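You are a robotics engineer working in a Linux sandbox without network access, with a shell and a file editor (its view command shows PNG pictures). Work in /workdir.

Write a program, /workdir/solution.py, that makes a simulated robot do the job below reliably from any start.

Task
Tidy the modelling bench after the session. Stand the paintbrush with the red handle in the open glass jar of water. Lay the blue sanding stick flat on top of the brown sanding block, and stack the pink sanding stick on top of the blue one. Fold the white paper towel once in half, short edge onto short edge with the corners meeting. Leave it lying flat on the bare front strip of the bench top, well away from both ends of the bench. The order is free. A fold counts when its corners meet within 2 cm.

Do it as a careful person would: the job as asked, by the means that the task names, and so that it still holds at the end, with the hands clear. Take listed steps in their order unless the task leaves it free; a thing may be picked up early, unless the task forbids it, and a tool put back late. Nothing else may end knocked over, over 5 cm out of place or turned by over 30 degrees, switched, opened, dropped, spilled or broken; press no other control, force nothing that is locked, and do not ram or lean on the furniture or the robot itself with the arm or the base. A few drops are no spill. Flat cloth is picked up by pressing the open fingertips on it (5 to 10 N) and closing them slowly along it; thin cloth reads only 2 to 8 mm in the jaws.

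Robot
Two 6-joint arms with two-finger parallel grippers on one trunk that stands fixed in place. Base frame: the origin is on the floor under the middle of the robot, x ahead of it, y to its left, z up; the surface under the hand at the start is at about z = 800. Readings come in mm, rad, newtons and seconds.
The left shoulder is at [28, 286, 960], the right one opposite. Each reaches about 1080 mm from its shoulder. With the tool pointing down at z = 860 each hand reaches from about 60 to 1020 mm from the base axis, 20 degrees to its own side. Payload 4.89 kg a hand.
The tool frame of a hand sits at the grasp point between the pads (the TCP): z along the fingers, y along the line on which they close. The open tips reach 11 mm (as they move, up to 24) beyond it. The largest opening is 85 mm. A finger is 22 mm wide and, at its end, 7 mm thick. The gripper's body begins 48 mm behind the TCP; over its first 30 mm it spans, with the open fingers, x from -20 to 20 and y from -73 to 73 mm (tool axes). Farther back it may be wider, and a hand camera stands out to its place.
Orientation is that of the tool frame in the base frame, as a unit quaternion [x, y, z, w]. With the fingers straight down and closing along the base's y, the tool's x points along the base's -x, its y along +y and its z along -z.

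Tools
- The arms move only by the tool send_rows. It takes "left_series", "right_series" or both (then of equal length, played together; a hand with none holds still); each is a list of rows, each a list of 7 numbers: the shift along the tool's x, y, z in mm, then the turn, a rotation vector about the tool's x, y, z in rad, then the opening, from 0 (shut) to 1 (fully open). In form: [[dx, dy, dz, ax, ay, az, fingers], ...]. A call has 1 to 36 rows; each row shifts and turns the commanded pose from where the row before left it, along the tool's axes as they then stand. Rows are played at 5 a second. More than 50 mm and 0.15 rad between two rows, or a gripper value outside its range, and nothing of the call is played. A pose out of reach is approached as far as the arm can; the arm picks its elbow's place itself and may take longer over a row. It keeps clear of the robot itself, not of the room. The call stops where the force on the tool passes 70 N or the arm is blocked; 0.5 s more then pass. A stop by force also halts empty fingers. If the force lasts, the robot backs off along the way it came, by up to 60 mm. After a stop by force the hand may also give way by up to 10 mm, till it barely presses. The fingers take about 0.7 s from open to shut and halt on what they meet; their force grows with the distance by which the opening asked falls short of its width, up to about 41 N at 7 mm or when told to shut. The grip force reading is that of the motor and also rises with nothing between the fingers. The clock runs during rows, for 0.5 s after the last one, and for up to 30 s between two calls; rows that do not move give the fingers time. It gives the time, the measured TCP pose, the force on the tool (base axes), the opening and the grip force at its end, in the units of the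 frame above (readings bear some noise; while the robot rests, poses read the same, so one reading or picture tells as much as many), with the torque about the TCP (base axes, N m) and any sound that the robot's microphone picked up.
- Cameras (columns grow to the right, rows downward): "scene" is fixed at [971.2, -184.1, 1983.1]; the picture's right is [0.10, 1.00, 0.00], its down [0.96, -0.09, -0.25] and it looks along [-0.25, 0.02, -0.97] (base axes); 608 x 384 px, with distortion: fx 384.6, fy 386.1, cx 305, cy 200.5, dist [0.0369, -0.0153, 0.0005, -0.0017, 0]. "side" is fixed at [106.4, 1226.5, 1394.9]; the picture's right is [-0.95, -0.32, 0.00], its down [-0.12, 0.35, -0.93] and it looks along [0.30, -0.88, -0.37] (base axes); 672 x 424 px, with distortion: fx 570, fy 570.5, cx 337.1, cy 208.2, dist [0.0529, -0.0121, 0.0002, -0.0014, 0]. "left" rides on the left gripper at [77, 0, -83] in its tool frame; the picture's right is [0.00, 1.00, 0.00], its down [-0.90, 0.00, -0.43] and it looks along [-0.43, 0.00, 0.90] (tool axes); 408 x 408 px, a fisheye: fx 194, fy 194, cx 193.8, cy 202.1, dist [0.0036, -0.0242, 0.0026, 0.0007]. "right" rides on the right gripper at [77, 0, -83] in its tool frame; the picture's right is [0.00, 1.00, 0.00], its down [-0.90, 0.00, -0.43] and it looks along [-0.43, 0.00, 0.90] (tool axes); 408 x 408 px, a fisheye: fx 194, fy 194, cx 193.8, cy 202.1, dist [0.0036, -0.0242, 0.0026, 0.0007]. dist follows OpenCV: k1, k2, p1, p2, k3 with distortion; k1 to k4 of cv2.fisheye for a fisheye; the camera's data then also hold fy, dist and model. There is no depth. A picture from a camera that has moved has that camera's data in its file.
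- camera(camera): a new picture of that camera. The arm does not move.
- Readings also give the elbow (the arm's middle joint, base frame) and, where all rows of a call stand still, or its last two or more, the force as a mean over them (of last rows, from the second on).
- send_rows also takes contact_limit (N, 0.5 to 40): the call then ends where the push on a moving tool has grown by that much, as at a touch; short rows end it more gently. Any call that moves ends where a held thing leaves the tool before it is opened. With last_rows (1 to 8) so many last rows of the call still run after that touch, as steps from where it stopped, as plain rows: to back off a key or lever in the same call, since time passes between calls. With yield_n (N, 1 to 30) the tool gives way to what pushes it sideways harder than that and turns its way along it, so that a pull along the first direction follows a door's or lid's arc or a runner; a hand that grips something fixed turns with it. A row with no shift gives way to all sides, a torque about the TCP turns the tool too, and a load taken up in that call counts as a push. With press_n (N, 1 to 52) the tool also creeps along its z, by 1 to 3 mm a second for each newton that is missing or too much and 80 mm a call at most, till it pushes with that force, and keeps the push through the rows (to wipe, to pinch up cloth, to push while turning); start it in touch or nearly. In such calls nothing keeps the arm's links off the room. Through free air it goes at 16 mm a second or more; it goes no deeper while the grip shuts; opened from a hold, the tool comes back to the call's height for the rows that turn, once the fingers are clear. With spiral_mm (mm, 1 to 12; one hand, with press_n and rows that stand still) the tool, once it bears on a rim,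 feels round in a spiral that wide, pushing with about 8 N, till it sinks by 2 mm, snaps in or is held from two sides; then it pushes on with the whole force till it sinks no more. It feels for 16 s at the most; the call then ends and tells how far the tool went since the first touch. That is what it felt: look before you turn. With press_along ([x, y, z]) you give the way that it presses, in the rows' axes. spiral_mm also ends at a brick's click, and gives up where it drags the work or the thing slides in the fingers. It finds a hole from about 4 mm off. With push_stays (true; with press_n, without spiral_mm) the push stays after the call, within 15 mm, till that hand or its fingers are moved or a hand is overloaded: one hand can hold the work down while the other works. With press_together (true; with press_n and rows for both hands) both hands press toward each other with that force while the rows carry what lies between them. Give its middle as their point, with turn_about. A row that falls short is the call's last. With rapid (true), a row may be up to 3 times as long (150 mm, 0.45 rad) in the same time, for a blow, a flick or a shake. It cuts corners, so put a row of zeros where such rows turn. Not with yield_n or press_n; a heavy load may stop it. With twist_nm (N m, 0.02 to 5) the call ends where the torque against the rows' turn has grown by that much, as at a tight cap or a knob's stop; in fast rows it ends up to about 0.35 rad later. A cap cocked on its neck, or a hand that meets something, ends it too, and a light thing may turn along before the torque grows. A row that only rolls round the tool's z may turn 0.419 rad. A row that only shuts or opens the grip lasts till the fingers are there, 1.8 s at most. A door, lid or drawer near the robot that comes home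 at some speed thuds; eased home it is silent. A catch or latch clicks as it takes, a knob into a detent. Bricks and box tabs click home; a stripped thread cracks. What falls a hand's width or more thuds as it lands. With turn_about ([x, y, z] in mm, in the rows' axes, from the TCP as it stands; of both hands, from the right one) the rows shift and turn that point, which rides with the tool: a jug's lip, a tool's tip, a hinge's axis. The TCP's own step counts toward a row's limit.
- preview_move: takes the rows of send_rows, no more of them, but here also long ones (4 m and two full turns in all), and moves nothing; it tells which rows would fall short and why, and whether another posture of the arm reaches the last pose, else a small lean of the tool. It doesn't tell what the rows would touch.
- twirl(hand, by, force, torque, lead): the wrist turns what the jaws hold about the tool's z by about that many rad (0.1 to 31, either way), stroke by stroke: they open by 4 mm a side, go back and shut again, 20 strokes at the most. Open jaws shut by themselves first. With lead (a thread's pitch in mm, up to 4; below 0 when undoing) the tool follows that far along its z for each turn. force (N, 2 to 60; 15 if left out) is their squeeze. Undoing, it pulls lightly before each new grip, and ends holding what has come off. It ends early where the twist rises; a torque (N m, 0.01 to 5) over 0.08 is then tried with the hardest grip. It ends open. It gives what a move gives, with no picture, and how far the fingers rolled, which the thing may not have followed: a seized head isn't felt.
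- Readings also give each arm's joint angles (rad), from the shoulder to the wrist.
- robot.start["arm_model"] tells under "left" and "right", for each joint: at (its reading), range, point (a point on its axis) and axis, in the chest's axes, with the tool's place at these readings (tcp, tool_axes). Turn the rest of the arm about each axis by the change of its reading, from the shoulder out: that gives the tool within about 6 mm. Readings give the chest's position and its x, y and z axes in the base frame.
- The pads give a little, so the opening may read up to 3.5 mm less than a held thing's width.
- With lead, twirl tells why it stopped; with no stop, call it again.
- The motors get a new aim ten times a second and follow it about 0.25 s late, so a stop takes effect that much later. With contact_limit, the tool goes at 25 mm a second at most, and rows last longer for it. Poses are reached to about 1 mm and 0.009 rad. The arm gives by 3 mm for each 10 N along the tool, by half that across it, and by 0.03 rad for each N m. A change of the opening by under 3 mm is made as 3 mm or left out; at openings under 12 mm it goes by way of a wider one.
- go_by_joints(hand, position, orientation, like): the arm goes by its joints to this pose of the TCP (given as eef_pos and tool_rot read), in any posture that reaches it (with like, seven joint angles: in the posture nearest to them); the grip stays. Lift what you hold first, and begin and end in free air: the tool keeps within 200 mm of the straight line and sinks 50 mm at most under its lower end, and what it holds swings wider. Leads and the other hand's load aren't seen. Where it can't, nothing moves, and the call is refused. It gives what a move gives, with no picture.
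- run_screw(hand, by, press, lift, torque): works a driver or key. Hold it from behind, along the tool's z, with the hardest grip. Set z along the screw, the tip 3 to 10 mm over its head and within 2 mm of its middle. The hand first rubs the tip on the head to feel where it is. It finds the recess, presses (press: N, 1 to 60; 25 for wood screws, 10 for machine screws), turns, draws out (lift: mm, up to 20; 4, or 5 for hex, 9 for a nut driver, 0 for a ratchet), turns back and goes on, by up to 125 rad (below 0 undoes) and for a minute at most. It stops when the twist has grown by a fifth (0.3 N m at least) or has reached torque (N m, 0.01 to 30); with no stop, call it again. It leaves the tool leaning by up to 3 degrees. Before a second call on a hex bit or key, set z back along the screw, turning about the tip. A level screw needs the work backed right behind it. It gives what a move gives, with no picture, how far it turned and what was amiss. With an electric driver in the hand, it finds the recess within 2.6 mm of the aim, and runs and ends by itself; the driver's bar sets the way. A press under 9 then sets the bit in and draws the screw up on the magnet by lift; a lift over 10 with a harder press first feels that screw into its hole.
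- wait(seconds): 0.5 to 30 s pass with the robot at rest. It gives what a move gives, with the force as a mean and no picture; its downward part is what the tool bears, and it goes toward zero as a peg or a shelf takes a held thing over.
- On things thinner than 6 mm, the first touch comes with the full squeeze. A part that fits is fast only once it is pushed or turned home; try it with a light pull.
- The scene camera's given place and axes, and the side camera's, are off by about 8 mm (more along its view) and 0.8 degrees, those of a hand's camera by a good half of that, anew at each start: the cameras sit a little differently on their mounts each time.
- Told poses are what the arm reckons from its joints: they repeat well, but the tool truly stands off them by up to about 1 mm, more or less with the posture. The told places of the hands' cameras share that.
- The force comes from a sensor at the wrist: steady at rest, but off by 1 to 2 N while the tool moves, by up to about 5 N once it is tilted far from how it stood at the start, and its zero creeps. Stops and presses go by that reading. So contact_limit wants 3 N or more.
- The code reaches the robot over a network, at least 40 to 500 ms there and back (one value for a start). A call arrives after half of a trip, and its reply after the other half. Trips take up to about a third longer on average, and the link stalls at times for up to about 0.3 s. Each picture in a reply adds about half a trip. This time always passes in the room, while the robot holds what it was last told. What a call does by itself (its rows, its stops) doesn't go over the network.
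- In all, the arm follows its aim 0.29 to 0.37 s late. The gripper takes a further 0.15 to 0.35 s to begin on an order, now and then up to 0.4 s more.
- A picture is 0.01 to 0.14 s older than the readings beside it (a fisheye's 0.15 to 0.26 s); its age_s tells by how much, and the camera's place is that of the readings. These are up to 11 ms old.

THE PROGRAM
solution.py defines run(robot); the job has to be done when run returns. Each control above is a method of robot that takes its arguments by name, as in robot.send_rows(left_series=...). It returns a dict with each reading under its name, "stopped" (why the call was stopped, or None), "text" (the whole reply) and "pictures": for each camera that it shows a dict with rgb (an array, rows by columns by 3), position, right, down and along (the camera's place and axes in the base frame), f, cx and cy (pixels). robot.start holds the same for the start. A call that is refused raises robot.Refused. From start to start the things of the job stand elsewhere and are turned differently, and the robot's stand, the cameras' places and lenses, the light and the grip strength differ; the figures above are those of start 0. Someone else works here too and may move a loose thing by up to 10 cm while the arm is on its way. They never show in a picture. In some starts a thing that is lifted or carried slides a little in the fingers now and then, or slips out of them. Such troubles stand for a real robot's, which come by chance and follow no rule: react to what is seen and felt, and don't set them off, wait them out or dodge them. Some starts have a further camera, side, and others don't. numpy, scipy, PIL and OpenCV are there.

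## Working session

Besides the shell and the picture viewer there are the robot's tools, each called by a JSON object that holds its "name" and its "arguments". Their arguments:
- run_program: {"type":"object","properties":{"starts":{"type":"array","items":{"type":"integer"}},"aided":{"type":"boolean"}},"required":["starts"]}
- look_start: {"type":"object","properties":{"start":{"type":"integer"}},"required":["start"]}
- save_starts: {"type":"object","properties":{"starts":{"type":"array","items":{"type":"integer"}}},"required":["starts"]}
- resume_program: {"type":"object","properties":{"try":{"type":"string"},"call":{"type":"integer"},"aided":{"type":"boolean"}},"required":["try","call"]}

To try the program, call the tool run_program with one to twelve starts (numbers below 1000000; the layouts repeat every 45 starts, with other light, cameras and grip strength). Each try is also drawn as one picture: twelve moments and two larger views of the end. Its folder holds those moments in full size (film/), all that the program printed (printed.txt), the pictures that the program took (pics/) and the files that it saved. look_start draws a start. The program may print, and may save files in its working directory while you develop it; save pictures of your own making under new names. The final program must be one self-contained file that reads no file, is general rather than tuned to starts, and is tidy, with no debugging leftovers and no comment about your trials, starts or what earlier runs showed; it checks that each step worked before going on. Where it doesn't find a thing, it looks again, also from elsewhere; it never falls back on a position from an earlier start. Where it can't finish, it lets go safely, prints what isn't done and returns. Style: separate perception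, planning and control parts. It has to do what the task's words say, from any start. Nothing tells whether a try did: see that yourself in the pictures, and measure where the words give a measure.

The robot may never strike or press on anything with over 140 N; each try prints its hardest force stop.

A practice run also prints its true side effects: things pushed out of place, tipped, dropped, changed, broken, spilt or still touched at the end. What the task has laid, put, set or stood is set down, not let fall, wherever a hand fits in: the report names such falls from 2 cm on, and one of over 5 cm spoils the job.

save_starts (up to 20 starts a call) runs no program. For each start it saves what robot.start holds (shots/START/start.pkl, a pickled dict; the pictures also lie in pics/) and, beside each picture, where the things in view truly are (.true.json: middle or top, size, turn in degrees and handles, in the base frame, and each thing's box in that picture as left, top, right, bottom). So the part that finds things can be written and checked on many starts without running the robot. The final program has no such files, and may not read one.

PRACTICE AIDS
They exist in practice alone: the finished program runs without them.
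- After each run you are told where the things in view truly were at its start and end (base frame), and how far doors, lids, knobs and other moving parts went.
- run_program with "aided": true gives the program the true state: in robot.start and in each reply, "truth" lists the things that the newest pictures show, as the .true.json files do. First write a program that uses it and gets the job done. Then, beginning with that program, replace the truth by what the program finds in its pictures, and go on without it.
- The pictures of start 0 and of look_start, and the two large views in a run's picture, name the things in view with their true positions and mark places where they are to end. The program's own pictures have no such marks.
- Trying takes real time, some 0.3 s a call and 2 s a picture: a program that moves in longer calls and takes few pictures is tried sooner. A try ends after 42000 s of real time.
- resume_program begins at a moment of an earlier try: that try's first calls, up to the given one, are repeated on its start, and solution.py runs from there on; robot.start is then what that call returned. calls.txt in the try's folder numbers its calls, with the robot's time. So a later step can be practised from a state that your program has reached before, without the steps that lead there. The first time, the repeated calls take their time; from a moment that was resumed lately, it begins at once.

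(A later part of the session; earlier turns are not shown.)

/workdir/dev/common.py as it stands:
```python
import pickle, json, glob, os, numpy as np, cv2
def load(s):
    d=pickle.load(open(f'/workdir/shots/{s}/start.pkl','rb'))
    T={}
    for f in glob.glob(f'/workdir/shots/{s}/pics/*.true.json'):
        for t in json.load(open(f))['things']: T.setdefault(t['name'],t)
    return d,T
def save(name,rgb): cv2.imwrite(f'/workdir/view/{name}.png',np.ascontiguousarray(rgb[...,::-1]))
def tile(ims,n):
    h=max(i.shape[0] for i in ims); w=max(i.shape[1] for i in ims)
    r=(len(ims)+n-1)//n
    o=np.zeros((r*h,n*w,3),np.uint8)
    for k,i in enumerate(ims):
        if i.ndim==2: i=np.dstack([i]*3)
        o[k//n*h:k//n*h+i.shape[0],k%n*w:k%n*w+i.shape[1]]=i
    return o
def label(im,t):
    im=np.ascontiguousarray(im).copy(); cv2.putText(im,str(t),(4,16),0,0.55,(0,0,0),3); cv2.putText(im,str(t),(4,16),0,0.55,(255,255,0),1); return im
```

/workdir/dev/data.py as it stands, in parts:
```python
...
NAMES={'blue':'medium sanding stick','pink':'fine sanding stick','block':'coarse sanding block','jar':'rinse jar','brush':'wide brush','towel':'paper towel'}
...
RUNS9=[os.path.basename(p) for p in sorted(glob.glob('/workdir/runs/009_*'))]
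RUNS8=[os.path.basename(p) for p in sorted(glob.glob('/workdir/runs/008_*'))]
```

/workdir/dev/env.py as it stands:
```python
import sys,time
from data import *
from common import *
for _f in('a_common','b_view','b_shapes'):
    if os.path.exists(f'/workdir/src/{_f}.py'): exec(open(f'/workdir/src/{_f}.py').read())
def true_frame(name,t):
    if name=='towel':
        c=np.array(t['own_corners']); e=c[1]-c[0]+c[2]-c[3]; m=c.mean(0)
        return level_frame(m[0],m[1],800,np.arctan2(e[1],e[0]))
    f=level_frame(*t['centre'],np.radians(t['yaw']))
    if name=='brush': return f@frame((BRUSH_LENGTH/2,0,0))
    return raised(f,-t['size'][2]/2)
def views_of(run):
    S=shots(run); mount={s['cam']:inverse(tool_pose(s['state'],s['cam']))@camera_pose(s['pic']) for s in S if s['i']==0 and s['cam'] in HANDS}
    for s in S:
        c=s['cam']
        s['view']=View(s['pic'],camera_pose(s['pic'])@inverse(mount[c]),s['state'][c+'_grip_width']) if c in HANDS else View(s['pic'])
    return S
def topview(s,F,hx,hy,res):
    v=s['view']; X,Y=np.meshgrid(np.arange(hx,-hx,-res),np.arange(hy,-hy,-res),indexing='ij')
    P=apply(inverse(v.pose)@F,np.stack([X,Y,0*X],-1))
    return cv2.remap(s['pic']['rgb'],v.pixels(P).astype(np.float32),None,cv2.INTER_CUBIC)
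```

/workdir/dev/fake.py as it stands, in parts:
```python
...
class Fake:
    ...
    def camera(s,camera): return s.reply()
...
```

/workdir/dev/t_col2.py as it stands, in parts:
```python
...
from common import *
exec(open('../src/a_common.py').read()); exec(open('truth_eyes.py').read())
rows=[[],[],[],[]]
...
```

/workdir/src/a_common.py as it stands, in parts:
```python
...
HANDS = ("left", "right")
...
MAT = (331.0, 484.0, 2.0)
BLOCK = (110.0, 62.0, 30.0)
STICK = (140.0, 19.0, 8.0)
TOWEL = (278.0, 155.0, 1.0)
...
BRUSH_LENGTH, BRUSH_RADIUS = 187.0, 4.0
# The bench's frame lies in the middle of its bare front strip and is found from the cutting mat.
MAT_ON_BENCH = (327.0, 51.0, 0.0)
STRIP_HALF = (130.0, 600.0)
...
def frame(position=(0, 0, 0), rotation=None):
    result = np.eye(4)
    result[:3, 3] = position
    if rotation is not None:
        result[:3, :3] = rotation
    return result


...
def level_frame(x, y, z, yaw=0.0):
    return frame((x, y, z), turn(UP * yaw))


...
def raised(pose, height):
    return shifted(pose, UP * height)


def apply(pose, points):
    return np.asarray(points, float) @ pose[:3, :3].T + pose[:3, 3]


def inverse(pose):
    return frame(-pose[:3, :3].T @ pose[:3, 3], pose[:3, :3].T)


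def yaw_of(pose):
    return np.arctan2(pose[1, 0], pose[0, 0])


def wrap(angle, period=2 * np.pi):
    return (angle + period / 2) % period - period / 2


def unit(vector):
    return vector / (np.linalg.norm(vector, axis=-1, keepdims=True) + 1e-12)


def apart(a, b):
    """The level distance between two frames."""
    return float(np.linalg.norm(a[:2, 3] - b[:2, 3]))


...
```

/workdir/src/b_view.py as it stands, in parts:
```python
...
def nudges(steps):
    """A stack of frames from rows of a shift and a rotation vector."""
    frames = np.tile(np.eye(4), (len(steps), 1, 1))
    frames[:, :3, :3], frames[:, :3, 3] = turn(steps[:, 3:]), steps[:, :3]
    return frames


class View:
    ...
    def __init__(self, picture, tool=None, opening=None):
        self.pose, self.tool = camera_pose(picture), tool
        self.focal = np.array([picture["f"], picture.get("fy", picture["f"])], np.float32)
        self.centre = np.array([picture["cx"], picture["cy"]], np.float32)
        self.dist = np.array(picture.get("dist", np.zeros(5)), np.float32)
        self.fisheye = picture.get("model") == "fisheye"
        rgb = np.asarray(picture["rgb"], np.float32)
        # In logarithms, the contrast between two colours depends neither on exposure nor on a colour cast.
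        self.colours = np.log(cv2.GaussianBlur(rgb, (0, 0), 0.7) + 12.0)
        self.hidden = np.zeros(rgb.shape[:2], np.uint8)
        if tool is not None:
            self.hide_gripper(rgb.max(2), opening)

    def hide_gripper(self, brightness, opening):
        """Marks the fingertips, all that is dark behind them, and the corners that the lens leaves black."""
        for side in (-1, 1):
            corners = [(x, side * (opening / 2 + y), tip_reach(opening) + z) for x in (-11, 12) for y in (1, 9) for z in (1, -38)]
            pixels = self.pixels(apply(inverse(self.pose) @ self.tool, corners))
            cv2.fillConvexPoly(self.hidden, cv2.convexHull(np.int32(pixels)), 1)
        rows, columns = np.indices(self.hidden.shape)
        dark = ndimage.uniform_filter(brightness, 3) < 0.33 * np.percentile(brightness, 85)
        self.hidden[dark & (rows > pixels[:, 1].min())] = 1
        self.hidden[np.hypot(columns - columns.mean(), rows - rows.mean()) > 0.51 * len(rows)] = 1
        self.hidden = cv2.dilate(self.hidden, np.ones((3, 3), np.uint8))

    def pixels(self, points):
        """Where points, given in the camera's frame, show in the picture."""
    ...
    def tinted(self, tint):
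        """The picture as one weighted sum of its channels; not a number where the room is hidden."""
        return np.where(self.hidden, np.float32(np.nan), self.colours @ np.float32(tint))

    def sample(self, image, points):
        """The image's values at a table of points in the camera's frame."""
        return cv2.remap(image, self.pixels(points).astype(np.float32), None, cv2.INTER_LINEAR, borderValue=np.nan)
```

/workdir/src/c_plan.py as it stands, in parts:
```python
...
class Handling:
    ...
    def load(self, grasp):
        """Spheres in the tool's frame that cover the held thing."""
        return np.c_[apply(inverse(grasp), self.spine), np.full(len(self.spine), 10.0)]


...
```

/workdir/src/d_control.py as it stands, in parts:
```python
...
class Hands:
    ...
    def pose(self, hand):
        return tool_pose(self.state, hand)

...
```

View /workdir/view/a.png

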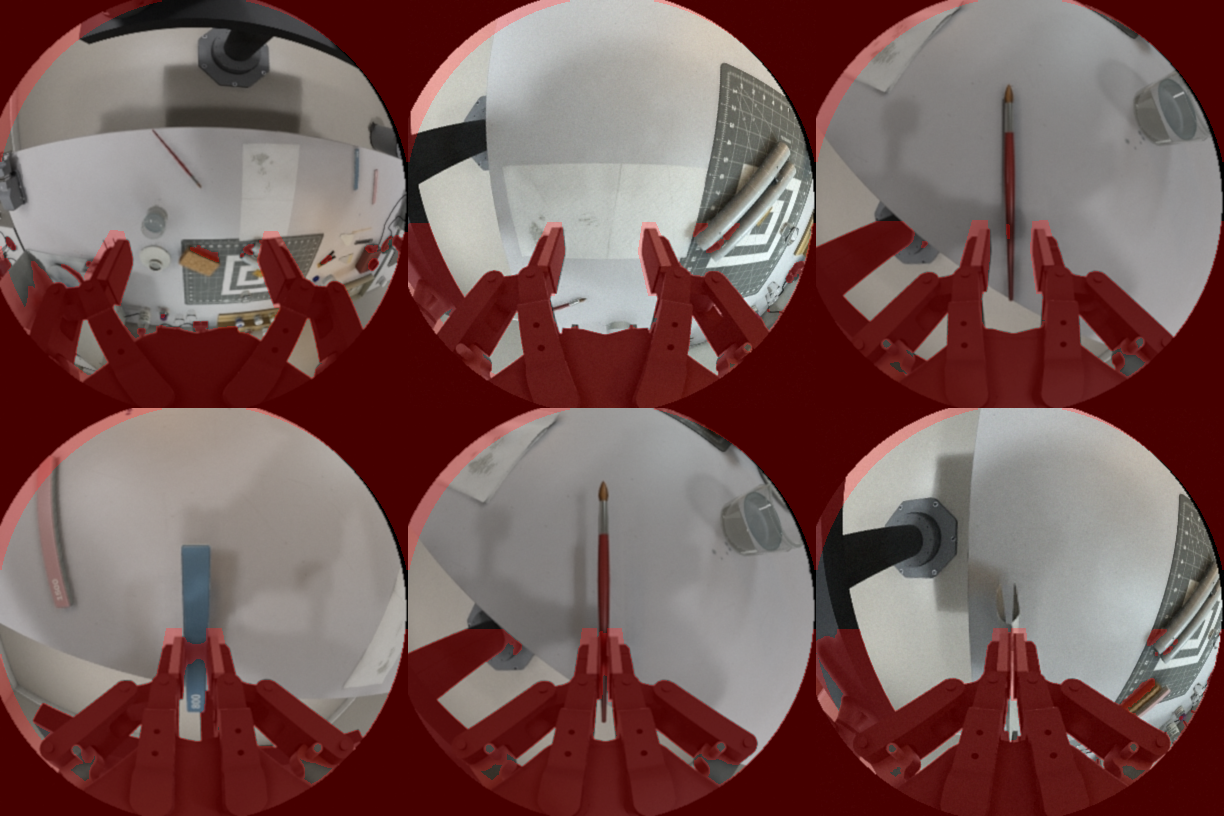

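View /workdir/view/b.png

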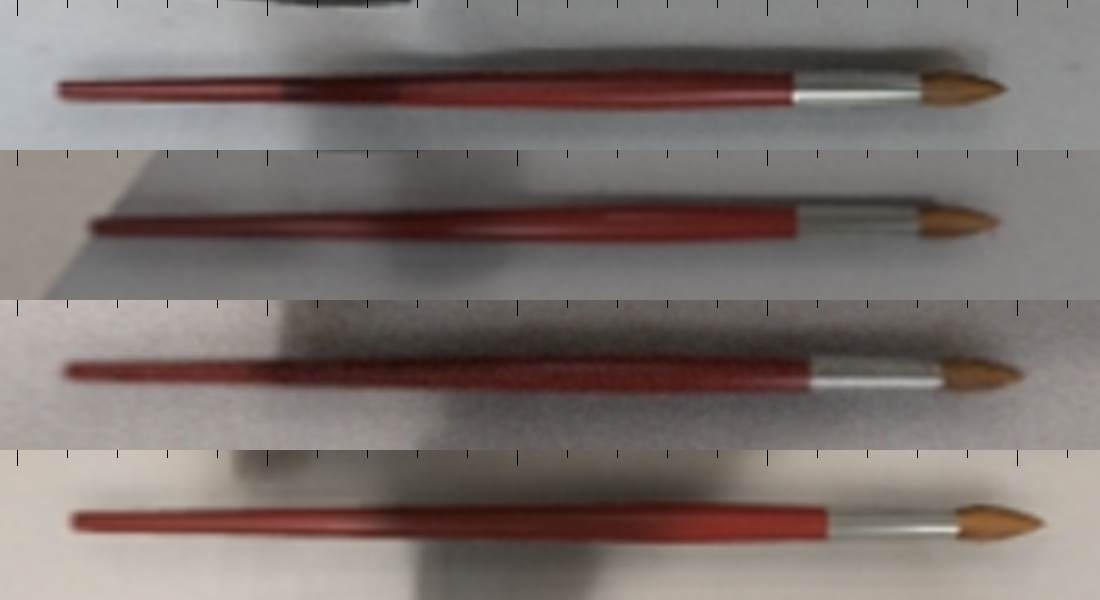

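```bash
cd /workdir; sed -i 's/np.hypot(columns - columns.mean(), rows - rows.mean())/np.hypot(columns - self.centre[0], rows - self.centre[1])/' src/b_view.py
cat > src/b_shapes.py <<'EOF'


def rectangle(length, width, height, counts, corner=0.0):
    """Rows of a point and the outward direction there; counts are for a long and for a short side."""
    xs, ys = (((np.arange(count) + 0.5) / count - 0.5) * (side - 2 * corner) for count, side in zip(counts, (length, width)))
    return np.array([(x, side * width / 2, height, 0, side, 0) for side in (-1, 1) for x in xs]
                    + [(side * length / 2, y, height, side, 0, 0) for side in (-1, 1) for y in ys])


class Shape:
    """How a thing looks: its edges, the tint in which it stands out, and by about how much."""

    def __init__(self, edges, tint, contrast, width, period=np.pi):
        self.edges, self.tint, self.contrast, self.width, self.period = np.float32(edges), tint, contrast, width, period
        self.middle = (self.edges[:, :3].min(0) + self.edges[:, :3].max(0)) / 2

    def outline(self, eyes):
        """The edge points and their outward directions, for each place of the camera in the thing's frame."""
        return self.edges[None, :, :3], self.edges[None, :, 3:]

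    def marks(self, view, poses, margin=0.0):
        """For each pose and edge point, from -1 to 1, how well the picture shows the edge; not a number if hidden."""
        seen = np.float32(inverse(view.pose) @ poses)
        axes, origins = seen[:, :3, :3].transpose(0, 2, 1), seen[:, None, :3, 3]
        points, outward = self.outline(-origins @ seen[:, :3, :3])
        points, outward = points @ axes + origins, outward @ axes
        gap = np.maximum(np.linalg.norm(points, axis=-1, keepdims=True) * (1.3 / view.focal[0]), np.float32(margin))
        image = view.tinted(self.tint)
        inside = view.sample(image, points - outward * np.minimum(gap, np.float32(self.width / 2)))
        return np.tanh((inside - view.sample(image, points + outward * gap)) / self.contrast)

    def score(self, views, poses, margin=0.0):
        return np.mean([np.nan_to_num(self.marks(view, poses, margin)).mean(1) for view in views], 0)


class Solid(Shape):
    """A box whose sides have the colour of its top: where they face the camera, it ends at their foot."""

    def outline(self, eyes):
        points, outward = super().outline(eyes)
        facing = np.sum((eyes - points) * outward, -1, keepdims=True) > 0
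        return np.where(facing, points * np.float32((1, 1, 0)), points), outward


class Rod(Shape):
    """A thing that is round about its x; its edges along y turn with the camera."""

    def outline(self, eyes):
        along = np.float32((1, 0, 0))
        across = unit(np.cross(eyes, along))
        x, y, _, out_x, out_y, _ = self.edges.T[:, None, :, None]
        return x * along + y * across, out_x * along + out_y * across


def brush_edges():
    """The red handle and the tan bristles, and their ends against the metal ferrule."""
    profile = (-187, -160, -130, -105, -80, -42, -16, -11, -4), (1.7, 2.2, 2.8, 3.5, 3.9, 3.2, 2.7, 3.5, 1.9)
    sides = [(x, side * np.interp(x, *profile), 0, 0, side, 0)
             for x in np.r_[np.linspace(-184, -45, 22), -14, -11, -8, -5] for side in (-1, 1)]
    ends = [(x, y, 0, way, 0, 0) for x, way in ((-BRUSH_LENGTH, -1), (-42, 1), (-16.5, -1), (-1.5, 1)) for y in (-0.6, 0, 0.6)]
    return sides + ends


def mat_edges():
    """The dark mat's rim and the white squares printed on its middle."""
    parts = [rectangle(*MAT, (20, 28), corner=15)]
    for size, way in ((203.2, -1), (152.4, 1), (101.6, -1), (50.8, 1)):
        parts.append(rectangle(size, size, MAT[2], [int(size / 20)] * 2) * (1, 1, 1, way, way, way))
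    return np.concatenate(parts)


def disc(radius, height):
    return [(radius * np.cos(a), radius * np.sin(a), height, np.cos(a), np.sin(a), 0) for a in np.arange(40) * np.pi / 20]


SHAPES = {
    "mat": Shape(mat_edges(), (-0.33, -0.33, -0.33), 0.4, 25.0),
    "block": Solid(rectangle(*BLOCK, (18, 12)), (1, 0, -1), 0.4, BLOCK[1]),
    "blue": Shape(rectangle(*STICK, (20, 7)), (-1, 0, 1), 0.3, STICK[1]),
    "pink": Shape(rectangle(*STICK, (20, 7)), (1, -1.5, 0.5), 0.15, STICK[1]),
    "brush": Rod(brush_edges(), (1, -1, 0), 0.4, 5.0, 2 * np.pi),
    "jar": Shape(disc(25.0, 45.0), (-1.3, 0.5, 0.5), 0.1, 50.0, 0.0),
    "towel": Shape(rectangle(*TOWEL[:2], 2.0, (60, 44)), (-0.25, 1, -0.5), 0.03, TOWEL[1]),
}


def climb(score, spread, rounds=14, count=160):
    """The step that maximises score(steps, progress), found by sampling ever closer around the best ones."""
    random = np.random.default_rng(0)
    mean, covariance = np.zeros(len(spread)), np.eye(len(spread))
    for progress in np.linspace(0, 1, rounds):
        tries = mean + random.standard_normal((count, len(spread))) @ np.linalg.cholesky(covariance).T
        # Where the pictures tell nothing, the first guess stands.
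        scores = score(tries * spread, progress) - 0.001 * np.sum((tries * (np.asarray(spread) > 0)) ** 2, 1)
        best = tries[np.argsort(-scores)[:count // 8]] - mean
        mean, covariance = mean + best.mean(0), (covariance + best.T @ best / len(best)) / 2
    return mean * spread


def fit(shape, views, guess, spread, rounds=14):
    """The frame near guess that suits the views best; spread is about how far off it may be, in its own axes."""
    middle = frame(shape.middle)

    def poses(steps):
        return guess @ middle @ nudges(steps) @ inverse(middle)

    def score(steps, progress):
        return shape.score(views, poses(steps), max(spread[:2]) * 0.02 ** progress)

    return poses(climb(score, spread, rounds)[None])[0]


def mount_error(views, mat):
    """From views of the mat: how far a hand's camera sits from its told place, and where the mat is."""
    def poses(steps):
        return nudges(steps[:, :6]), mat @ nudges(steps[:, 6:])

    def score(steps, progress):
        errors, mats = poses(steps)
        return np.mean([SHAPES["mat"].score([view], view.pose @ np.linalg.inv(view.pose @ errors) @ mats, 8 * 0.01 ** progress)
                        for view in views], 0)

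    errors, mats = poses(climb(score, (4, 4, 4, 0.01, 0.01, 0.01, 5, 5, 0, 0, 0, 0.005), 36, 240)[None])
    return errors[0], mats[0]
EOF
cd dev; cat > t3.py <<'EOF'
from env import *
cal={}
for r in RUNS9+RUNS8:
    S=views_of(r); B=frame(S[0]['truth']['bench front']['top']); M=B@frame(MAT_ON_BENCH)
    o=r[4:]
    for h in HANDS:
        V=[s['view'] for s in S if s['cam']==h][1:4]
        t=time.time(); E,m=mount_error(V,M@level_frame(6,-5,0,0.01)); t=time.time()-t
        d=inverse(M)@m; cal[r,h]=E
        for v in V: v.pose=v.pose@E
        o+=f" | {E[:3,3].round(1)} {(Rotation.from_matrix(E[:3,:3]).as_rotvec()*1e3).round(0)} mat {d[:2,3].round(1)} {yaw_of(d)*1e3:.1f} q{np.mean([np.nanmean(SHAPES['mat'].marks(v,m[None])) for v in V]):.2f}"
    print(o,'%.1fs'%t)
pickle.dump(cal,open('cal.pkl','wb'))
EOF
python t3.py
```

```text
start1 | [ -2.1   0.  -10.3] [ 3.  1. -3.] mat [2.  0.4] 8.2 q0.63 | [-2.7 -4.   1.4] [-8.  2. -2.] mat [ 0.7 -0.4] 6.6 q0.67 0.5s
start10 | [ 2.2 -0.6 -9. ] [  2.  -1. -10.] mat [0.6 0.4] 7.5 q0.63 | [ 0.9 -3.3 -7.8] [4. 3. 1.] mat [-1.3 -0.1] 7.4 q0.70 0.5s
start11 | [-1.6 -2.9  0.6] [ 4. -1. -4.] mat [2.3 0.8] 7.9 q0.63 | [0.3 0.1 5.9] [  0.  -1. -14.] mat [-0.1  0.7] 4.9 q0.68 0.5s
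start13 | [ 1.4  0.4 -2.6] [-1.  4.  2.] mat [3.1 1.5] 9.6 q0.57 | [-1.6 -0.   6.1] [-4. 13. -4.] mat [0.6 0.7] 4.7 q0.62 0.5s
start15 | [ 4.7  0.  -1.9] [ 4.  0. -4.] mat [1.7 0.8] 8.8 q0.59 | [0.8 3.3 4.5] [ 9. -2. -1.] mat [0.  2.5] 7.3 q0.57 0.5s
start21 | [-0.1 -1.3  6.1] [ -8.   3. -10.] mat [1.8 0.4] 6.8 q0.65 | [-2.7  1.5 -4.3] [-8.  5. -2.] mat [-0.2  0.6] 6.2 q0.67 0.5s
start28 | [ 1.7  0.6 -3.1] [-4.  4. -7.] mat [1.6 0.3] 7.4 q0.63 | [-0.4  1.9 12.2] [ 2. 11.  2.] mat [0.7 1. ] 6.5 q0.69 0.5s
start29 | [ 6.   0.3 -2.8] [-10.  -2. -12.] mat [1.9 1.6] 7.2 q0.60 | [-2.8 -7.  -1.5] [-3.  4. -1.] mat [0.3 1.5] 6.8 q0.63 0.5s
start4 | [-0.6  0.5  1.8] [ -3.   3. -12.] mat [1.7 1.4] 6.2 q0.61 | [-1.  -1.2 -3.8] [-2. -1.  2.] mat [-0.8  2.4] 7.3 q0.61 0.5s
start5 | [2.3 0.  2.2] [-4.  5. -3.] mat [1.3 0. ] 8.1 q0.59 | [-0.7 -1.5  2.9] [-1.  7. -6.] mat [-0.3  0.6] 5.6 q0.60 0.5s
start7 | [-1.4  2.9 -3. ] [  1.   3. -12.] mat [2.5 0.2] 6.1 q0.65 | [-2.2 -4.1  1.7] [ 0.  6. -6.] mat [1.1 0.6] 5.3 q0.67 0.5s
start8 | [ 2.4  1.6 -0.6] [  2.   1. -10.] mat [1.5 0.5] 7.6 q0.61 | [-5.9  3.1  8.1] [ -2.  13. -10.] mat [0.  1.1] 3.6 q0.67 0.5s
start0 | [0.6 3.8 1. ] [-7.  2. -7.] mat [ 1.  -0.2] 8.1 q0.60 | [0.9 4.1 0.5] [  5.  -4. -10.] mat [0.2 1.7] 5.7 q0.64 0.5s
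start1 | [ -1.7   0.2 -10.1] [ 3.  1. -4.] mat [1.9 0.7] 8.6 q0.63 | [-2.3 -4.   1.4] [-8.  2. -4.] mat [ 0.5 -0. ] 6.3 q0.67 0.5s
start2 | [ 5.3 -1.8  2.5] [ -3.   9. -11.] mat [1.2 1.3] 7.4 q0.64 | [0.5 3.8 4.4] [-9.  3. -8.] mat [-0.4  0.9] 5.2 q0.58 0.5s
start26 | [-1.6 -5.6 -8.7] [ 7. -1. -5.] mat [2.2 1.5] 7.9 q0.59 | [ 1.8  4.5 -1.7] [ -6.   2. -14.] mat [1.2 1.6] 5.0 q0.57 0.5s
```

```bash
cd /workdir; python - <<'EOF'
s=open('src/b_shapes.py').read()
a=s.index('def mount_error')
s=s[:a]+'''def mount_errors(views, mat):
    """From each hand's views of the mat: how far its camera sits from the told place, and where the mat is."""
    def poses(steps):
        return {"left": nudges(steps[:, :6]), "right": nudges(steps[:, 6:12])}, mat @ nudges(steps[:, 12:])

    def score(steps, progress):
        errors, mats = poses(steps)
        return np.mean([SHAPES["mat"].score([view], view.pose @ np.linalg.inv(view.pose @ errors[hand]) @ mats, 8 * 0.001 ** progress)
                        for hand in HANDS for view in views[hand]], 0)

    errors, mats = poses(climb(score, (4, 4, 4, 0.01, 0.01, 0.01) * 2 + (5, 5, 0, 0, 0, 0.01), 60, 240, 0.0002)[None])
    return {hand: errors[hand][0] for hand in HANDS}, mats[0]
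'''
s=s.replace("rounds=14, count=160):","rounds=14, count=160, doubt=0.001):").replace("- 0.001 * np.sum","- doubt * np.sum")
open('src/b_shapes.py','w').write(s)
EOF
cd dev; cat > t3.py <<'EOF'
from env import *
cal={}
for r in RUNS9+RUNS8:
    S=views_of(r); B=frame(S[0]['truth']['bench front']['top']); M=B@frame(MAT_ON_BENCH)
    o=r[4:]
    V={h:[s['view'] for s in S if s['cam']==h][1:4] for h in HANDS}
    t=time.time(); E,m=mount_errors(V,M@level_frame(6,-5,0,0.015)); t=time.time()-t
    d=inverse(M)@m
    for h in HANDS:
        cal[r,h]=E[h]
        for v in V[h]: v.pose=v.pose@E[h]
        o+=f" | {E[h][:3,3].round(1)} {(Rotation.from_matrix(E[h][:3,:3]).as_rotvec()*1e3).round(0)} q{np.mean([np.nanmean(SHAPES['mat'].marks(v,m[None])) for v in V[h]]):.2f}"
    print(o,f'mat {d[:2,3].round(1)} {yaw_of(d)*1e3:.1f}  %.1fs'%t)
pickle.dump(cal,open('cal.pkl','wb'))
EOF
python t3.py
```

```text
start1 | [ -1.8   0.1 -10.3] [ 3. -0.  1.] q0.63 | [-2.4 -4.1  1.4] [-8.  1. -1.] q0.67 mat [ 1.2 -0.5] 3.1  1.5s
start10 | [ 2.7 -0.8 -9.1] [ 1. -4. -5.] q0.63 | [ 1.1 -3.2 -8. ] [4. 2. 3.] q0.70 mat [-0.4 -0.5] 1.0  1.7s
start11 | [-1.1 -3.   0.7] [ 4. -4.  3.] q0.63 | [0.7 0.2 6. ] [ 0. -4. -9.] q0.68 mat [ 0.8 -0.3] -0.8  1.6s
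start13 | [ 1.7  0.1 -2.2] [-2.  1.  9.] q0.57 | [-1.4 -0.1  6.1] [-4. 12. -1.] q0.62 mat [1.3 0. ] 0.7  1.6s
start15 | [ 5.1  0.2 -1.6] [ 4. -1. -3.] q0.59 | [1.3 3.9 4.9] [11. -5.  4.] q0.57 mat [1.  1.1] 2.6  1.6s
start21 | [ 0.6 -2.2  6.3] [-10.  -0.  -6.] q0.65 | [-2.2  1.4 -4.3] [-8.  2.  2.] q0.67 mat [ 0.7 -0.1] -0.2  1.6s
start28 | [ 1.6  1.1 -3.4] [-3.  4. -6.] q0.63 | [-0.2  2.1 12.4] [3. 9. 5.] q0.69 mat [1.2 0.2] 2.3  1.6s
start29 | [ 6.5  0.4 -2.8] [-10.  -4.  -8.] q0.60 | [-2.6 -7.4 -1.5] [-5.  2.  3.] q0.63 mat [1.  0.8] 1.7  1.7s
start4 | [-0.2  0.4  1.9] [-3.  1. -7.] q0.61 | [-0.2 -0.9 -3.8] [-1. -5.  9.] q0.61 mat [0.7 0.9] -0.7  1.6s
start5 | [ 2.4 -0.1  2.4] [-4.  4.  0.] q0.59 | [-0.3 -1.7  3.1] [-2.  5. -3.] q0.60 mat [ 0.5 -0.2] 1.7  1.6s
start7 | [-1.2  2.9 -2.8] [  1.   2. -10.] q0.65 | [-1.9 -4.8  1.8] [-2.  4. -3.] q0.67 mat [ 1.7 -0. ] 0.3  1.6s
start8 | [ 3.2  2.2 -0.3] [ 5. -1. -8.] q0.61 | [-6.   3.   8.3] [-1. 11. -5.] q0.66 mat [0.6 0.2] 0.3  1.6s
start0 | [0.2 3.8 1.1] [-7.  3. -8.] q0.60 | [1.4 4.1 0.7] [ 6. -6. -5.] q0.64 mat [0.9 0.6] 3.3  1.6s
start1 | [ -1.4  -0.1 -10.5] [ 2. -1.  1.] q0.63 | [-2.4 -4.   1.4] [-8.  1. -2.] q0.67 mat [ 1.  -0.3] 2.6  1.6s
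start2 | [ 5.6 -1.7  2.5] [-3.  7. -6.] q0.64 | [0.9 4.1 4.5] [-9.  2. -6.] q0.59 mat [0.2 0.5] 1.0  1.6s
start26 | [-1.4 -5.8 -8.7] [ 6. -2. -2.] q0.59 | [ 2.   5.  -1.6] [ -5.   1. -13.] q0.57 mat [1.4 1.1] 1.7  1.6s
```

```bash
cd /workdir/dev; cat >> env.py <<'EOF'
def cal_views(r):
    cal=pickle.load(open('/workdir/dev/cal.pkl','rb')); S=views_of(r)
    for s in S:
        if s['cam'] in HANDS: s['view'].pose=s['view'].pose@cal[r,s['cam']]
    return S
def overlay(s,name,pose,sc=3,half=None,shape=None):
    v=s['view']; sh=shape or SHAPES[name]; seen=inverse(v.pose)@pose
    pts,_=sh.outline(np.float32(inverse(seen)[:3,3])[None,None]); px=v.pixels(apply(seen,pts[0])); m=sh.marks(v,pose[None])[0]
    im=cv2.resize(s['pic']['rgb'],None,fx=sc,fy=sc,interpolation=cv2.INTER_CUBIC)
    for p,q in zip((px+.5)*sc-.5,m): cv2.circle(im,(int(round(p[0])),int(round(p[1]))),1,(255,255,0) if np.isnan(q) else (0,255,0) if q>.25 else (255,0,0),-1)
    if half:
        c=np.int32((px.min(0)+px.max(0))/2*sc); im=np.pad(im,((half,half),(half,half),(0,0))); c=np.clip(c,0,408*sc); im=im[c[1]:c[1]+2*half,c[0]:c[0]+2*half]
    return im
EOF
cat > t4.py <<'EOF'
from env import *
rng=np.random.default_rng(1); R={}
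names=sys.argv[1:] or ['block','blue','pink','brush','jar','towel']
for r in RUNS9+RUNS8:
    for s in cal_views(r):
        if s['cam'] not in HANDS: continue
        v=s['view']
        for n in names:
            t=s['fresh'].get(NAMES[n])
            if not t or t.get('tilt',0)>2 or t.get('lies_open',1)<.9: continue
            if n in('blue','pink','brush') and abs(t['centre'][2]-804)>1.5: continue
            if n=='block' and any(s['truth'][NAMES[k]]['centre'][2]>830 for k in('blue',)): continue
            F=true_frame(n,t); sh=SHAPES[n]; d=np.linalg.norm(apply(F,sh.middle)-v.pose[:3,3])
            m=sh.marks(v,F[None])[0]
            if np.isnan(m).mean()>.3 or d>450: continue
            g=F@frame(sh.middle)@level_frame(*rng.normal(0,3,2),0,rng.normal(0,.03))@frame(-sh.middle)
            P=fit(sh,[v],g,(5,5,0,0,0,0.05 if n!='jar' else 0)); e=inverse(F@frame(sh.middle))@P@frame(sh.middle)
            m=sh.marks(v,P[None])[0]
            R.setdefault(n,[]).append((d,e[0,3],e[1,3],np.degrees(yaw_of(e))*(n!='jar'),np.nanmean(m),r,s['id']))
for n,L in R.items():
    A=np.array([l[:5] for l in L])
    for lo,hi in((0,230),(230,330),(330,450)):
        a=A[(A[:,0]>=lo)&(A[:,0]<hi)]
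        if len(a): print(n,lo,hi,len(a),'mean',a[:,1:4].mean(0).round(1),'sd',a[:,1:4].std(0).round(1),'max',np.abs(a[:,1:4]).max(0).round(1),'q',np.percentile(a[:,4],[0,10,50]).round(2))
    print('   worst',[(l[5][4:],l[6],round(float(np.hypot(l[1],l[2])),1),round(float(l[4]),2)) for l in sorted(L,key=lambda l:-np.hypot(l[1],l[2]))[:5]])
EOF
time python t4.py
```

```text
jar 0 230 143 mean [ 0.2 -0.4  0. ] sd [3.  3.4 0. ] max [ 7.9 14.4  0. ] q [0.18 0.23 0.31]
jar 230 330 34 mean [-0.9  0.3  0. ] sd [2.9 3.2 0. ] max [5.4 7.2 0. ] q [0.24 0.3  0.38]
jar 330 450 48 mean [0.1 0.9 0. ] sd [4. 3. 0.] max [8.6 9.6 0. ] q [0.22 0.28 0.4 ]
   worst [('start5', 121, 15.2, 0.22), ('start5', 124, 14.2, 0.22), ('start11', 0, 11.4, 0.37), ('start10', 129, 9.9, 0.26), ('start2', 98, 9.2, 0.3)]
pink 0 230 67 mean [-0.5  0.2  0.3] sd [0.8 0.9 0.4] max [2.1 2.  1.2] q [0.42 0.5  0.59]
pink 230 330 17 mean [-0.3  0.1  0.2] sd [1.  1.  0.3] max [2.3 2.1 0.8] q [0.47 0.49 0.55]
pink 330 450 46 mean [-0.3  0.   0.2] sd [0.9 1.4 0.7] max [2.  5.5 3.4] q [0.19 0.42 0.55]
   worst [('start13', 2, 5.5, 0.19), ('start0', 6, 3.8, 0.55), ('start7', 21, 3.1, 0.55), ('start15', 20, 3.1, 0.43), ('start11', 20, 3.0, 0.5)]
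towel 0 230 7 mean [-0.1  0.1  0. ] sd [0.9 0.4 0.2] max [1.7 0.6 0.3] q [0.55 0.56 0.62]
towel 230 330 68 mean [-0.6 -0.  -0. ] sd [0.8 0.9 0.2] max [2.6 2.6 0.7] q [0.56 0.66 0.73]
towel 330 450 77 mean [-0.7 -0.1 -0.1] sd [1.2 1.2 0.3] max [4.4 3.1 1.1] q [0.54 0.64 0.7 ]
   worst [('start5', 63, 4.7, 0.54), ('start5', 61, 3.7, 0.56), ('start10', 6, 3.5, 0.63), ('start1', 3, 3.2, 0.74), ('start4', 74, 3.2, 0.67)]
block 230 330 26 mean [-0.7  0.5  0.2] sd [1.  0.9 0.5] max [2.4 1.8 1.6] q [0.57 0.59 0.64]
block 330 450 23 mean [-0.5  0.1  0.3] sd [2.2 1.1 0.7] max [4.8 2.1 1.8] q [0.55 0.56 0.61]
   worst [('start26', 11, 5.0, 0.6), ('start26', 3, 4.7, 0.55), ('start26', 7, 4.2, 0.55), ('start15', 3, 3.2, 0.61), ('start1', 3, 3.1, 0.64)]
brush 0 230 29 mean [0.1 0.2 0. ] sd [0.7 0.5 0.3] max [1.3 1.4 0.6] q [0.58 0.61 0.68]
brush 230 330 28 mean [-0.4  0.2 -0. ] sd [1.9 1.  0.5] max [4.3 2.4 0.9] q [0.5  0.54 0.64]
brush 330 450 64 mean [-0.6  0.4 -0. ] sd [2.2 0.9 0.6] max [6.4 2.8 1.5] q [0.37 0.41 0.52]
   worst [('start1', 39, 6.4, 0.57), ('start1', 36, 6.3, 0.57), ('start4', 36, 5.5, 0.37), ('start5', 7, 4.5, 0.46), ('start1', 11, 4.4, 0.54)]
blue 0 230 38 mean [ 0.3  0.4 -0. ] sd [0.9 0.7 0.3] max [2.  1.9 0.7] q [0.42 0.51 0.59]
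blue 230 330 9 mean [ 0.2  0.2 -0.1] sd [0.8 0.8 0.3] max [1.7 1.2 0.5] q [0.49 0.51 0.56]
blue 330 450 44 mean [0.2 0.3 0. ] sd [0.9 1.  0.4] max [2.7 2.2 1. ] q [0.32 0.39 0.53]
   worst [('start0', 10, 3.3, 0.4), ('start7', 10, 2.7, 0.47), ('start0', 6, 2.7, 0.51), ('start15', 6, 2.4, 0.39), ('start0', 2, 2.3, 0.47)]
real	0m35.229s
user	0m35.018s
sys	0m0.407s
```

```bash
cd /workdir/dev; cat > t5.py <<'EOF'
from env import *
ims=[]
for r in RUNS9:
    S=[s for s in cal_views(r) if s['cam'] in HANDS and 'rinse jar' in s['fresh']]
    F=true_frame('jar',S[0]['truth']['rinse jar'])
    S=[s for s in S if np.linalg.norm(s['view'].pose[:3,3]-F[:3,3])<420 and apart(true_frame('jar',s['truth']['rinse jar']),F)<1 and s['truth']['wide brush']['centre'][2]<840]
    V=[s['view'] for s in S]; o=r[4:]+' n%d'%len(V)
    for tint in((-1.3,.5,.5),(-1,.5,.5)):
        best=max((Shape(disc(R,z),tint,0.1,50).score(V,F[None])[0],R,z) for R in np.arange(20,32,1.) for z in np.arange(30,64,1.5))
        o+=' | %.2f R%.0f z%.1f'%best
    print(o)
    if len(ims)<12:
        for s in (min(S,key=lambda s:apart(s['view'].pose,F)),S[-1],S[-2],S[0]):
            sh=Shape(disc(best[1],best[2]),tint,.1,50); ims.append(overlay(s,'jar',F,3,130,sh))
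save('a',tile(ims,6))
EOF
python t5.py
```

```text
start1 n14 | 0.22 R28 z42.0 | 0.10 R27 z42.0
start10 n11 | 0.33 R28 z42.0 | 0.15 R28 z42.0
start11 n8 | 0.18 R28 z40.5 | 0.10 R29 z39.0
start13 n14 | 0.40 R28 z40.5 | 0.20 R28 z40.5
start15 n22 | 0.33 R28 z42.0 | 0.16 R28 z40.5
start21 n18 | 0.43 R28 z42.0 | 0.20 R28 z42.0
start28 n1 | 0.76 R28 z42.0 | 0.41 R28 z42.0
start29 n10 | 0.38 R28 z42.0 | 0.20 R28 z42.0
start4 n18 | 0.33 R28 z40.5 | 0.16 R28 z40.5
start5 n19 | 0.32 R28 z42.0 | 0.15 R28 z42.0
start7 n27 | 0.43 R28 z40.5 | 0.22 R28 z40.5
start8 n13 | 0.25 R28 z40.5 | 0.13 R28 z40.5
```

View /workdir/view/a.png

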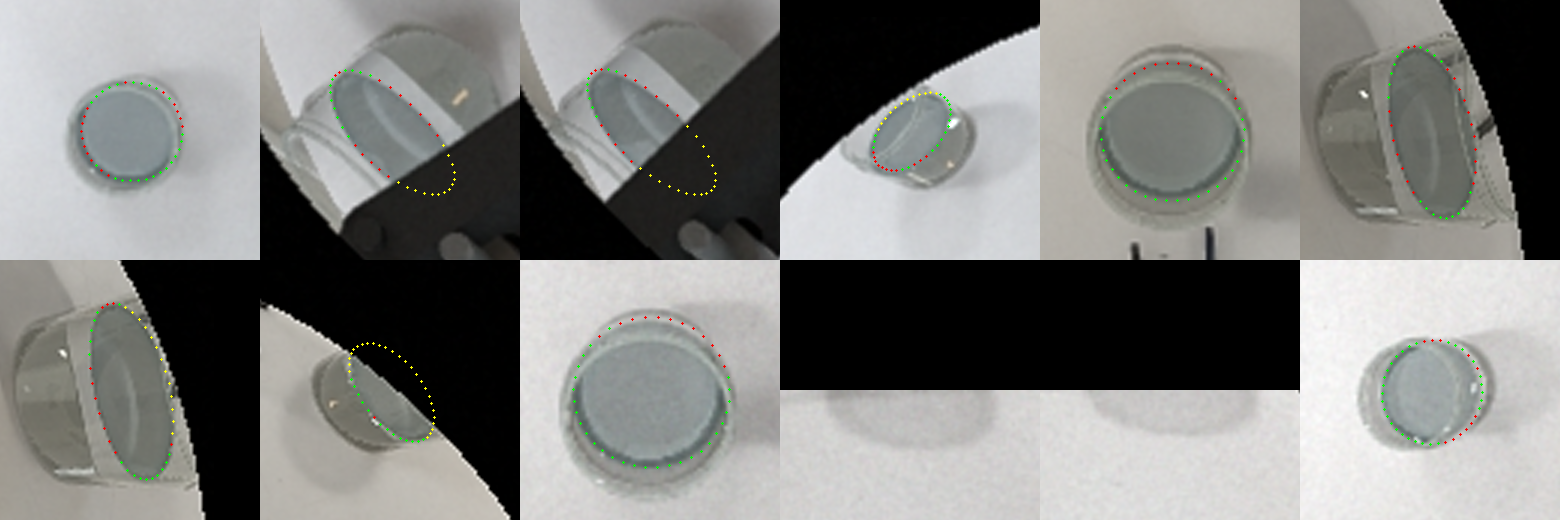

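```bash
cd /workdir/dev; cat > t6.py <<'EOF'
from env import *
rng=np.random.default_rng(1); D=[]
for r in RUNS9+RUNS8:
    for s in cal_views(r):
        if s['cam'] in HANDS and 'rinse jar' in s['fresh']:
            F=true_frame('jar',s['fresh']['rinse jar']); F[:3,:3]=np.eye(3); v=s['view']; off=v.pose[:3,3]-F[:3,3]-(0,0,41)
            if np.linalg.norm(off)<450 and np.isnan(SHAPES['jar'].marks(v,F[None])).mean()<.15:
                D.append((v,F,np.degrees(np.arctan2(np.hypot(*off[:2]),off[2])),s['truth']['wide brush']['centre'][2]>840,r,s['id']))
for tint,c in(((-1,.5,.5),.04),((-1.1,.5,.5),.05),((-1.2,.5,.5),.07),((-1.3,.5,.5),.1),((-1.1,0,1),.05),((-1.2,0,1),.08),((-1.1,.3,.7),.1)):
    sh=Shape(disc(28,41.5),tint,c,56); A=[]
    for v,F,a,b,r,i in D:
        P=fit(sh,[v],F@level_frame(*rng.normal(0,3,2),0),(6,6,0,0,0,0)); A.append((a,b,apart(P,F),np.nanmean(sh.marks(v,P[None]))))
    A=np.array(A); o=f'{tint} {c}'
    for nm,k in(('steep',(A[:,0]<25)&(A[:,1]==0)),('mid',(A[:,0]>=25)&(A[:,0]<50)&(A[:,1]==0)),('low',(A[:,0]>=50)&(A[:,1]==0)),('dip',A[:,1]==1)):
        o+=f' | {nm}{k.sum()} e{np.percentile(A[k,2],[50,100]).round(1)} q{np.percentile(A[k,3],[0,50]).round(2)}'
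    print(o)
EOF
python t6.py
```

```text
(-1, 0.5, 0.5) 0.04 | steep40 e[1.  2.7] q[0.65 0.72] | mid48 e[0.9 2.6] q[0.55 0.68] | low19 e[1.2 2.9] q[0.42 0.58] | dip102 e[1.4 6.7] q[0.23 0.52]
(-1.1, 0.5, 0.5) 0.05 | steep40 e[1.  2.6] q[0.72 0.79] | mid48 e[0.9 2.4] q[0.63 0.75] | low19 e[1.1 3. ] q[0.56 0.71] | dip102 e[1.3 7.1] q[0.27 0.59]
(-1.2, 0.5, 0.5) 0.07 | steep40 e[1.  2.6] q[0.68 0.77] | mid48 e[0.9 2.7] q[0.57 0.73] | low19 e[1.2 3. ] q[0.57 0.7 ] | dip102 e[1.4 7.2] q[0.27 0.56]
(-1.3, 0.5, 0.5) 0.1 | steep40 e[1.  2.6] q[0.62 0.71] | mid48 e[1.  2.9] q[0.49 0.68] | low19 e[1.2 3. ] q[0.53 0.66] | dip102 e[1.4 7.4] q[0.26 0.52]
(-1.1, 0, 1) 0.05 | steep40 e[1.  2.8] q[0.72 0.79] | mid48 e[1.  2.4] q[0.65 0.76] | low19 e[1.1 2.9] q[0.54 0.71] | dip102 e[1.4 6.8] q[0.27 0.6 ]
(-1.2, 0, 1) 0.08 | steep40 e[1.  2.7] q[0.64 0.72] | mid48 e[0.9 2.4] q[0.57 0.69] | low19 e[1.1 3. ] q[0.5  0.65] | dip102 e[1.4 7.1] q[0.25 0.53]
(-1.1, 0.3, 0.7) 0.1 | steep40 e[1.  2.6] q[0.46 0.52] | mid48 e[0.9 2.4] q[0.38 0.47] | low19 e[1.1 3. ] q[0.31 0.44] | dip102 e[1.5 7.1] q[0.17 0.36]
```

```bash
cd /workdir; python - <<'EOF'
s=open('src/b_shapes.py').read()
s=s.replace('Shape(disc(25.0, 45.0), (-1.3, 0.5, 0.5), 0.1, 50.0, 0.0)','Shape(disc(28.0, 41.5), (-1.1, 0.25, 0.75), 0.05, 56.0, 0.0)')
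a=s.index('def mount_errors')
s=s[:a]+'''def likely_spots(shape, view, bench):
    """Places on the bench that stand out in the shape's tint, the strongest first."""
    pitch = float(np.clip(shape.width / 6, 2.5, 10))
    grid = np.stack(np.meshgrid(*(np.arange(*span, pitch) for span in BENCH_AREA), [shape.middle[2]]), -1)[:, :, 0]
    top = view.sample(view.tinted(shape.tint), apply(inverse(view.pose) @ bench, grid))
    shown = np.float32(~np.isnan(top))

    def blurred(size):
        return (cv2.GaussianBlur(np.nan_to_num(top), (0, 0), size / pitch)
                / (cv2.GaussianBlur(shown, (0, 0), size / pitch) + 1e-6))

    response = (blurred(shape.width / 5 + 1) - blurred(shape.width * 0.6 + 4)) * shown
    if shape.width < 100:
        response[response < ndimage.maximum_filter(response, 3)] = 0
    order = np.argsort(-response, axis=None)[:200 if shape.width < 100 else 1500]
    return apply(bench, grid.reshape(-1, 3)[order])


def best_placings(shape, views, spots, count):
    """Level frames of the shape, with its middle at one of the spots, that suit the views; they differ clearly."""
    radius = np.linalg.norm(shape.edges[:, :3] - shape.middle, axis=1).max()
    margin = min(shape.width / 3 + 1, 12.0)
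    yaws = np.linspace(0, shape.period, int(shape.period * radius / (1.6 * margin)) + 1, endpoint=False)
    poses = nudges(np.array([(*spot, 0, 0, yaw) for spot in spots for yaw in yaws])) @ frame(-shape.middle)
    scores = np.concatenate([shape.score(views, part, margin) for part in np.array_split(poses, len(poses) // 2000 + 1)])
    ends = poses[:, :3, 3] + poses[:, :3, 0] * radius
    placings = []
    for _ in range(count):
        best = scores.argmax()
        placings.append(fit(shape, views, poses[best], (max(margin, radius / 6), margin, 0, 0, 0, margin / radius * (shape.period > 0)), 12))
        scores[np.linalg.norm(ends - ends[best], axis=1) < 40] = -1
    return placings


'''+s[a:]
open('src/b_shapes.py','w').write(s)
s=open('src/b_view.py').read()
s=s.replace('''        return np.where(self.hidden, np.float32(np.nan), self.colours @ np.float32(tint))''','''        if tint not in self.tints:
            self.tints[tint] = np.where(self.hidden, np.float32(np.nan), self.colours @ np.float32(tint))
        return self.tints[tint]''').replace("        self.hidden = np.zeros(","        self.tints = {}\n        self.hidden = np.zeros(")
open('src/b_view.py','w').write(s)
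s=open('src/a_common.py').read()
s=s.replace("MAT_ON_BENCH = (327.0, 51.0, 0.0)","MAT_ON_BENCH = (328.0, 51.0, 0.0)\nBENCH_AREA = ((-170.0, 500.0), (-760.0, 760.0))  # where loose things are looked for")
open('src/a_common.py','w').write(s)
EOF
cd dev; cat > t7.py <<'EOF'
from env import *
R={}; names=sys.argv[1:] or ['block','blue','pink','brush','jar','towel']; T={}
for r in RUNS9:
    S=cal_views(r); B=frame(S[0]['truth']['bench front']['top']); S=[s for s in S if s['cam'] in HANDS]
    for s in S[:10]:
        v=s['view']
        for n in names:
            sh=SHAPES[n]; F=true_frame(n,S[10]['truth'][NAMES[n]]); t0=time.time()
            Bz=raised(B,2*(n=='block'))
            P=best_placings(sh,[v],likely_spots(sh,v,Bz),3); T[n]=time.time()-t0
            vis=1-np.isnan(sh.marks(v,F[None])).mean(); d=np.linalg.norm(apply(F,sh.middle)-v.pose[:3,3])
            sc=[sh.score([v],p[None])[0] for p in P]
            err=[np.linalg.norm(apply(p,sh.middle)[:2]-apply(F,sh.middle)[:2])+(60*abs(wrap(yaw_of(p)-yaw_of(F),sh.period)) if sh.period else 0) for p in P]
            far=[np.linalg.norm(apply(p,sh.middle)[:2]-apply(F,sh.middle)[:2])>90 for p in P]
            k=int(np.argmax(sc))
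            R.setdefault(n,[]).append((vis,d,sc[k],err[k],max([a for a,f in zip(sc,far) if f],default=0),r,s['id']))
for n,L in R.items():
    A=np.array([l[:5] for l in L]); g=(A[:,0]>.8)&(A[:,1]<500)
    print(n,'%.2fs'%T[n],'visible',g.sum(),'hit',(A[g,3]<12).sum(),'score',np.percentile(A[g&(A[:,3]<12),2],[0,5,50]).round(2),'false',np.percentile(A[:,4],[50,90,100]).round(2))
    print('  miss',[(l[5][9:],l[6],int(l[3]),round(float(l[2]),2)) for l,k in zip(L,g) if k and l[3]>=12][:8])
    print('  false',[(l[5][9:],l[6],round(float(l[4]),2)) for l in sorted(L,key=lambda l:-l[4])[:4]])
EOF
time python t7.py
```

```text
block 0.08s visible 36 hit 35 score [0.56 0.57 0.64] false [0.14 0.34 0.39]
  miss [('5', 2, 790, 0.37)]
  false [('7', 2, 0.39), ('11', 2, 0.39), ('21', 2, 0.38), ('28', 2, 0.38)]
blue 0.07s visible 40 hit 35 score [0.37 0.39 0.53] false [0.3  0.35 0.37]
  miss [('1', 0, 487, 0.31), ('15', 6, 485, 0.28), ('29', 14, 367, 0.35), ('5', 0, 30, 0.39), ('7', 0, 386, 0.35)]
  false [('7', 0, 0.37), ('28', 0, 0.37), ('28', 7, 0.37), ('21', 7, 0.37)]
pink 0.07s visible 45 hit 37 score [0.41 0.45 0.57] false [0.41 0.48 0.58]
  miss [('1', 0, 719, 0.4), ('10', 0, 452, 0.44), ('10', 6, 67, 0.18), ('29', 2, 691, 0.54), ('4', 0, 723, 0.43), ('5', 3, 723, 0.45), ('7', 14, 37, 0.32), ('8', 2, 473, 0.55)]
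  false [('13', 2, 0.58), ('7', 2, 0.58), ('11', 2, 0.56), ('4', 2, 0.56)]
brush 0.30s visible 38 hit 38 score [0.32 0.35 0.5 ] false [0.   0.2  0.25]
  miss []
  false [('7', 2, 0.25), ('11', 2, 0.23), ('21', 2, 0.23), ('8', 2, 0.23)]
jar 0.03s visible 43 hit 32 score [0.65 0.67 0.77] false [0.68 0.86 0.92]
  miss [('1', 7, 954, 0.75), ('10', 0, 944, 0.84), ('15', 0, 715, 0.7), ('15', 15, 512, 0.72), ('28', 0, 800, 0.88), ('5', 0, 547, 0.78), ('5', 11, 242, 0.42), ('5', 15, 547, 0.7)]
  false [('4', 2, 0.92), ('21', 2, 0.91), ('1', 2, 0.91), ('29', 2, 0.89)]
towel 0.90s visible 73 hit 63 score [0.59 0.62 0.72] false [0.42 0.58 0.69]
  miss [('1', 6, 420, 0.66), ('11', 6, 421, 0.68), ('13', 6, 406, 0.43), ('13', 7, 421, 0.47), ('21', 6, 421, 0.69), ('28', 6, 421, 0.67), ('4', 6, 420, 0.64), ('5', 6, 419, 0.64)]
  false [('21', 6, 0.69), ('11', 6, 0.68), ('28', 6, 0.67), ('1', 6, 0.66)]
real	3m2.250s
user	3m5.810s
sys	0m3.356s
```

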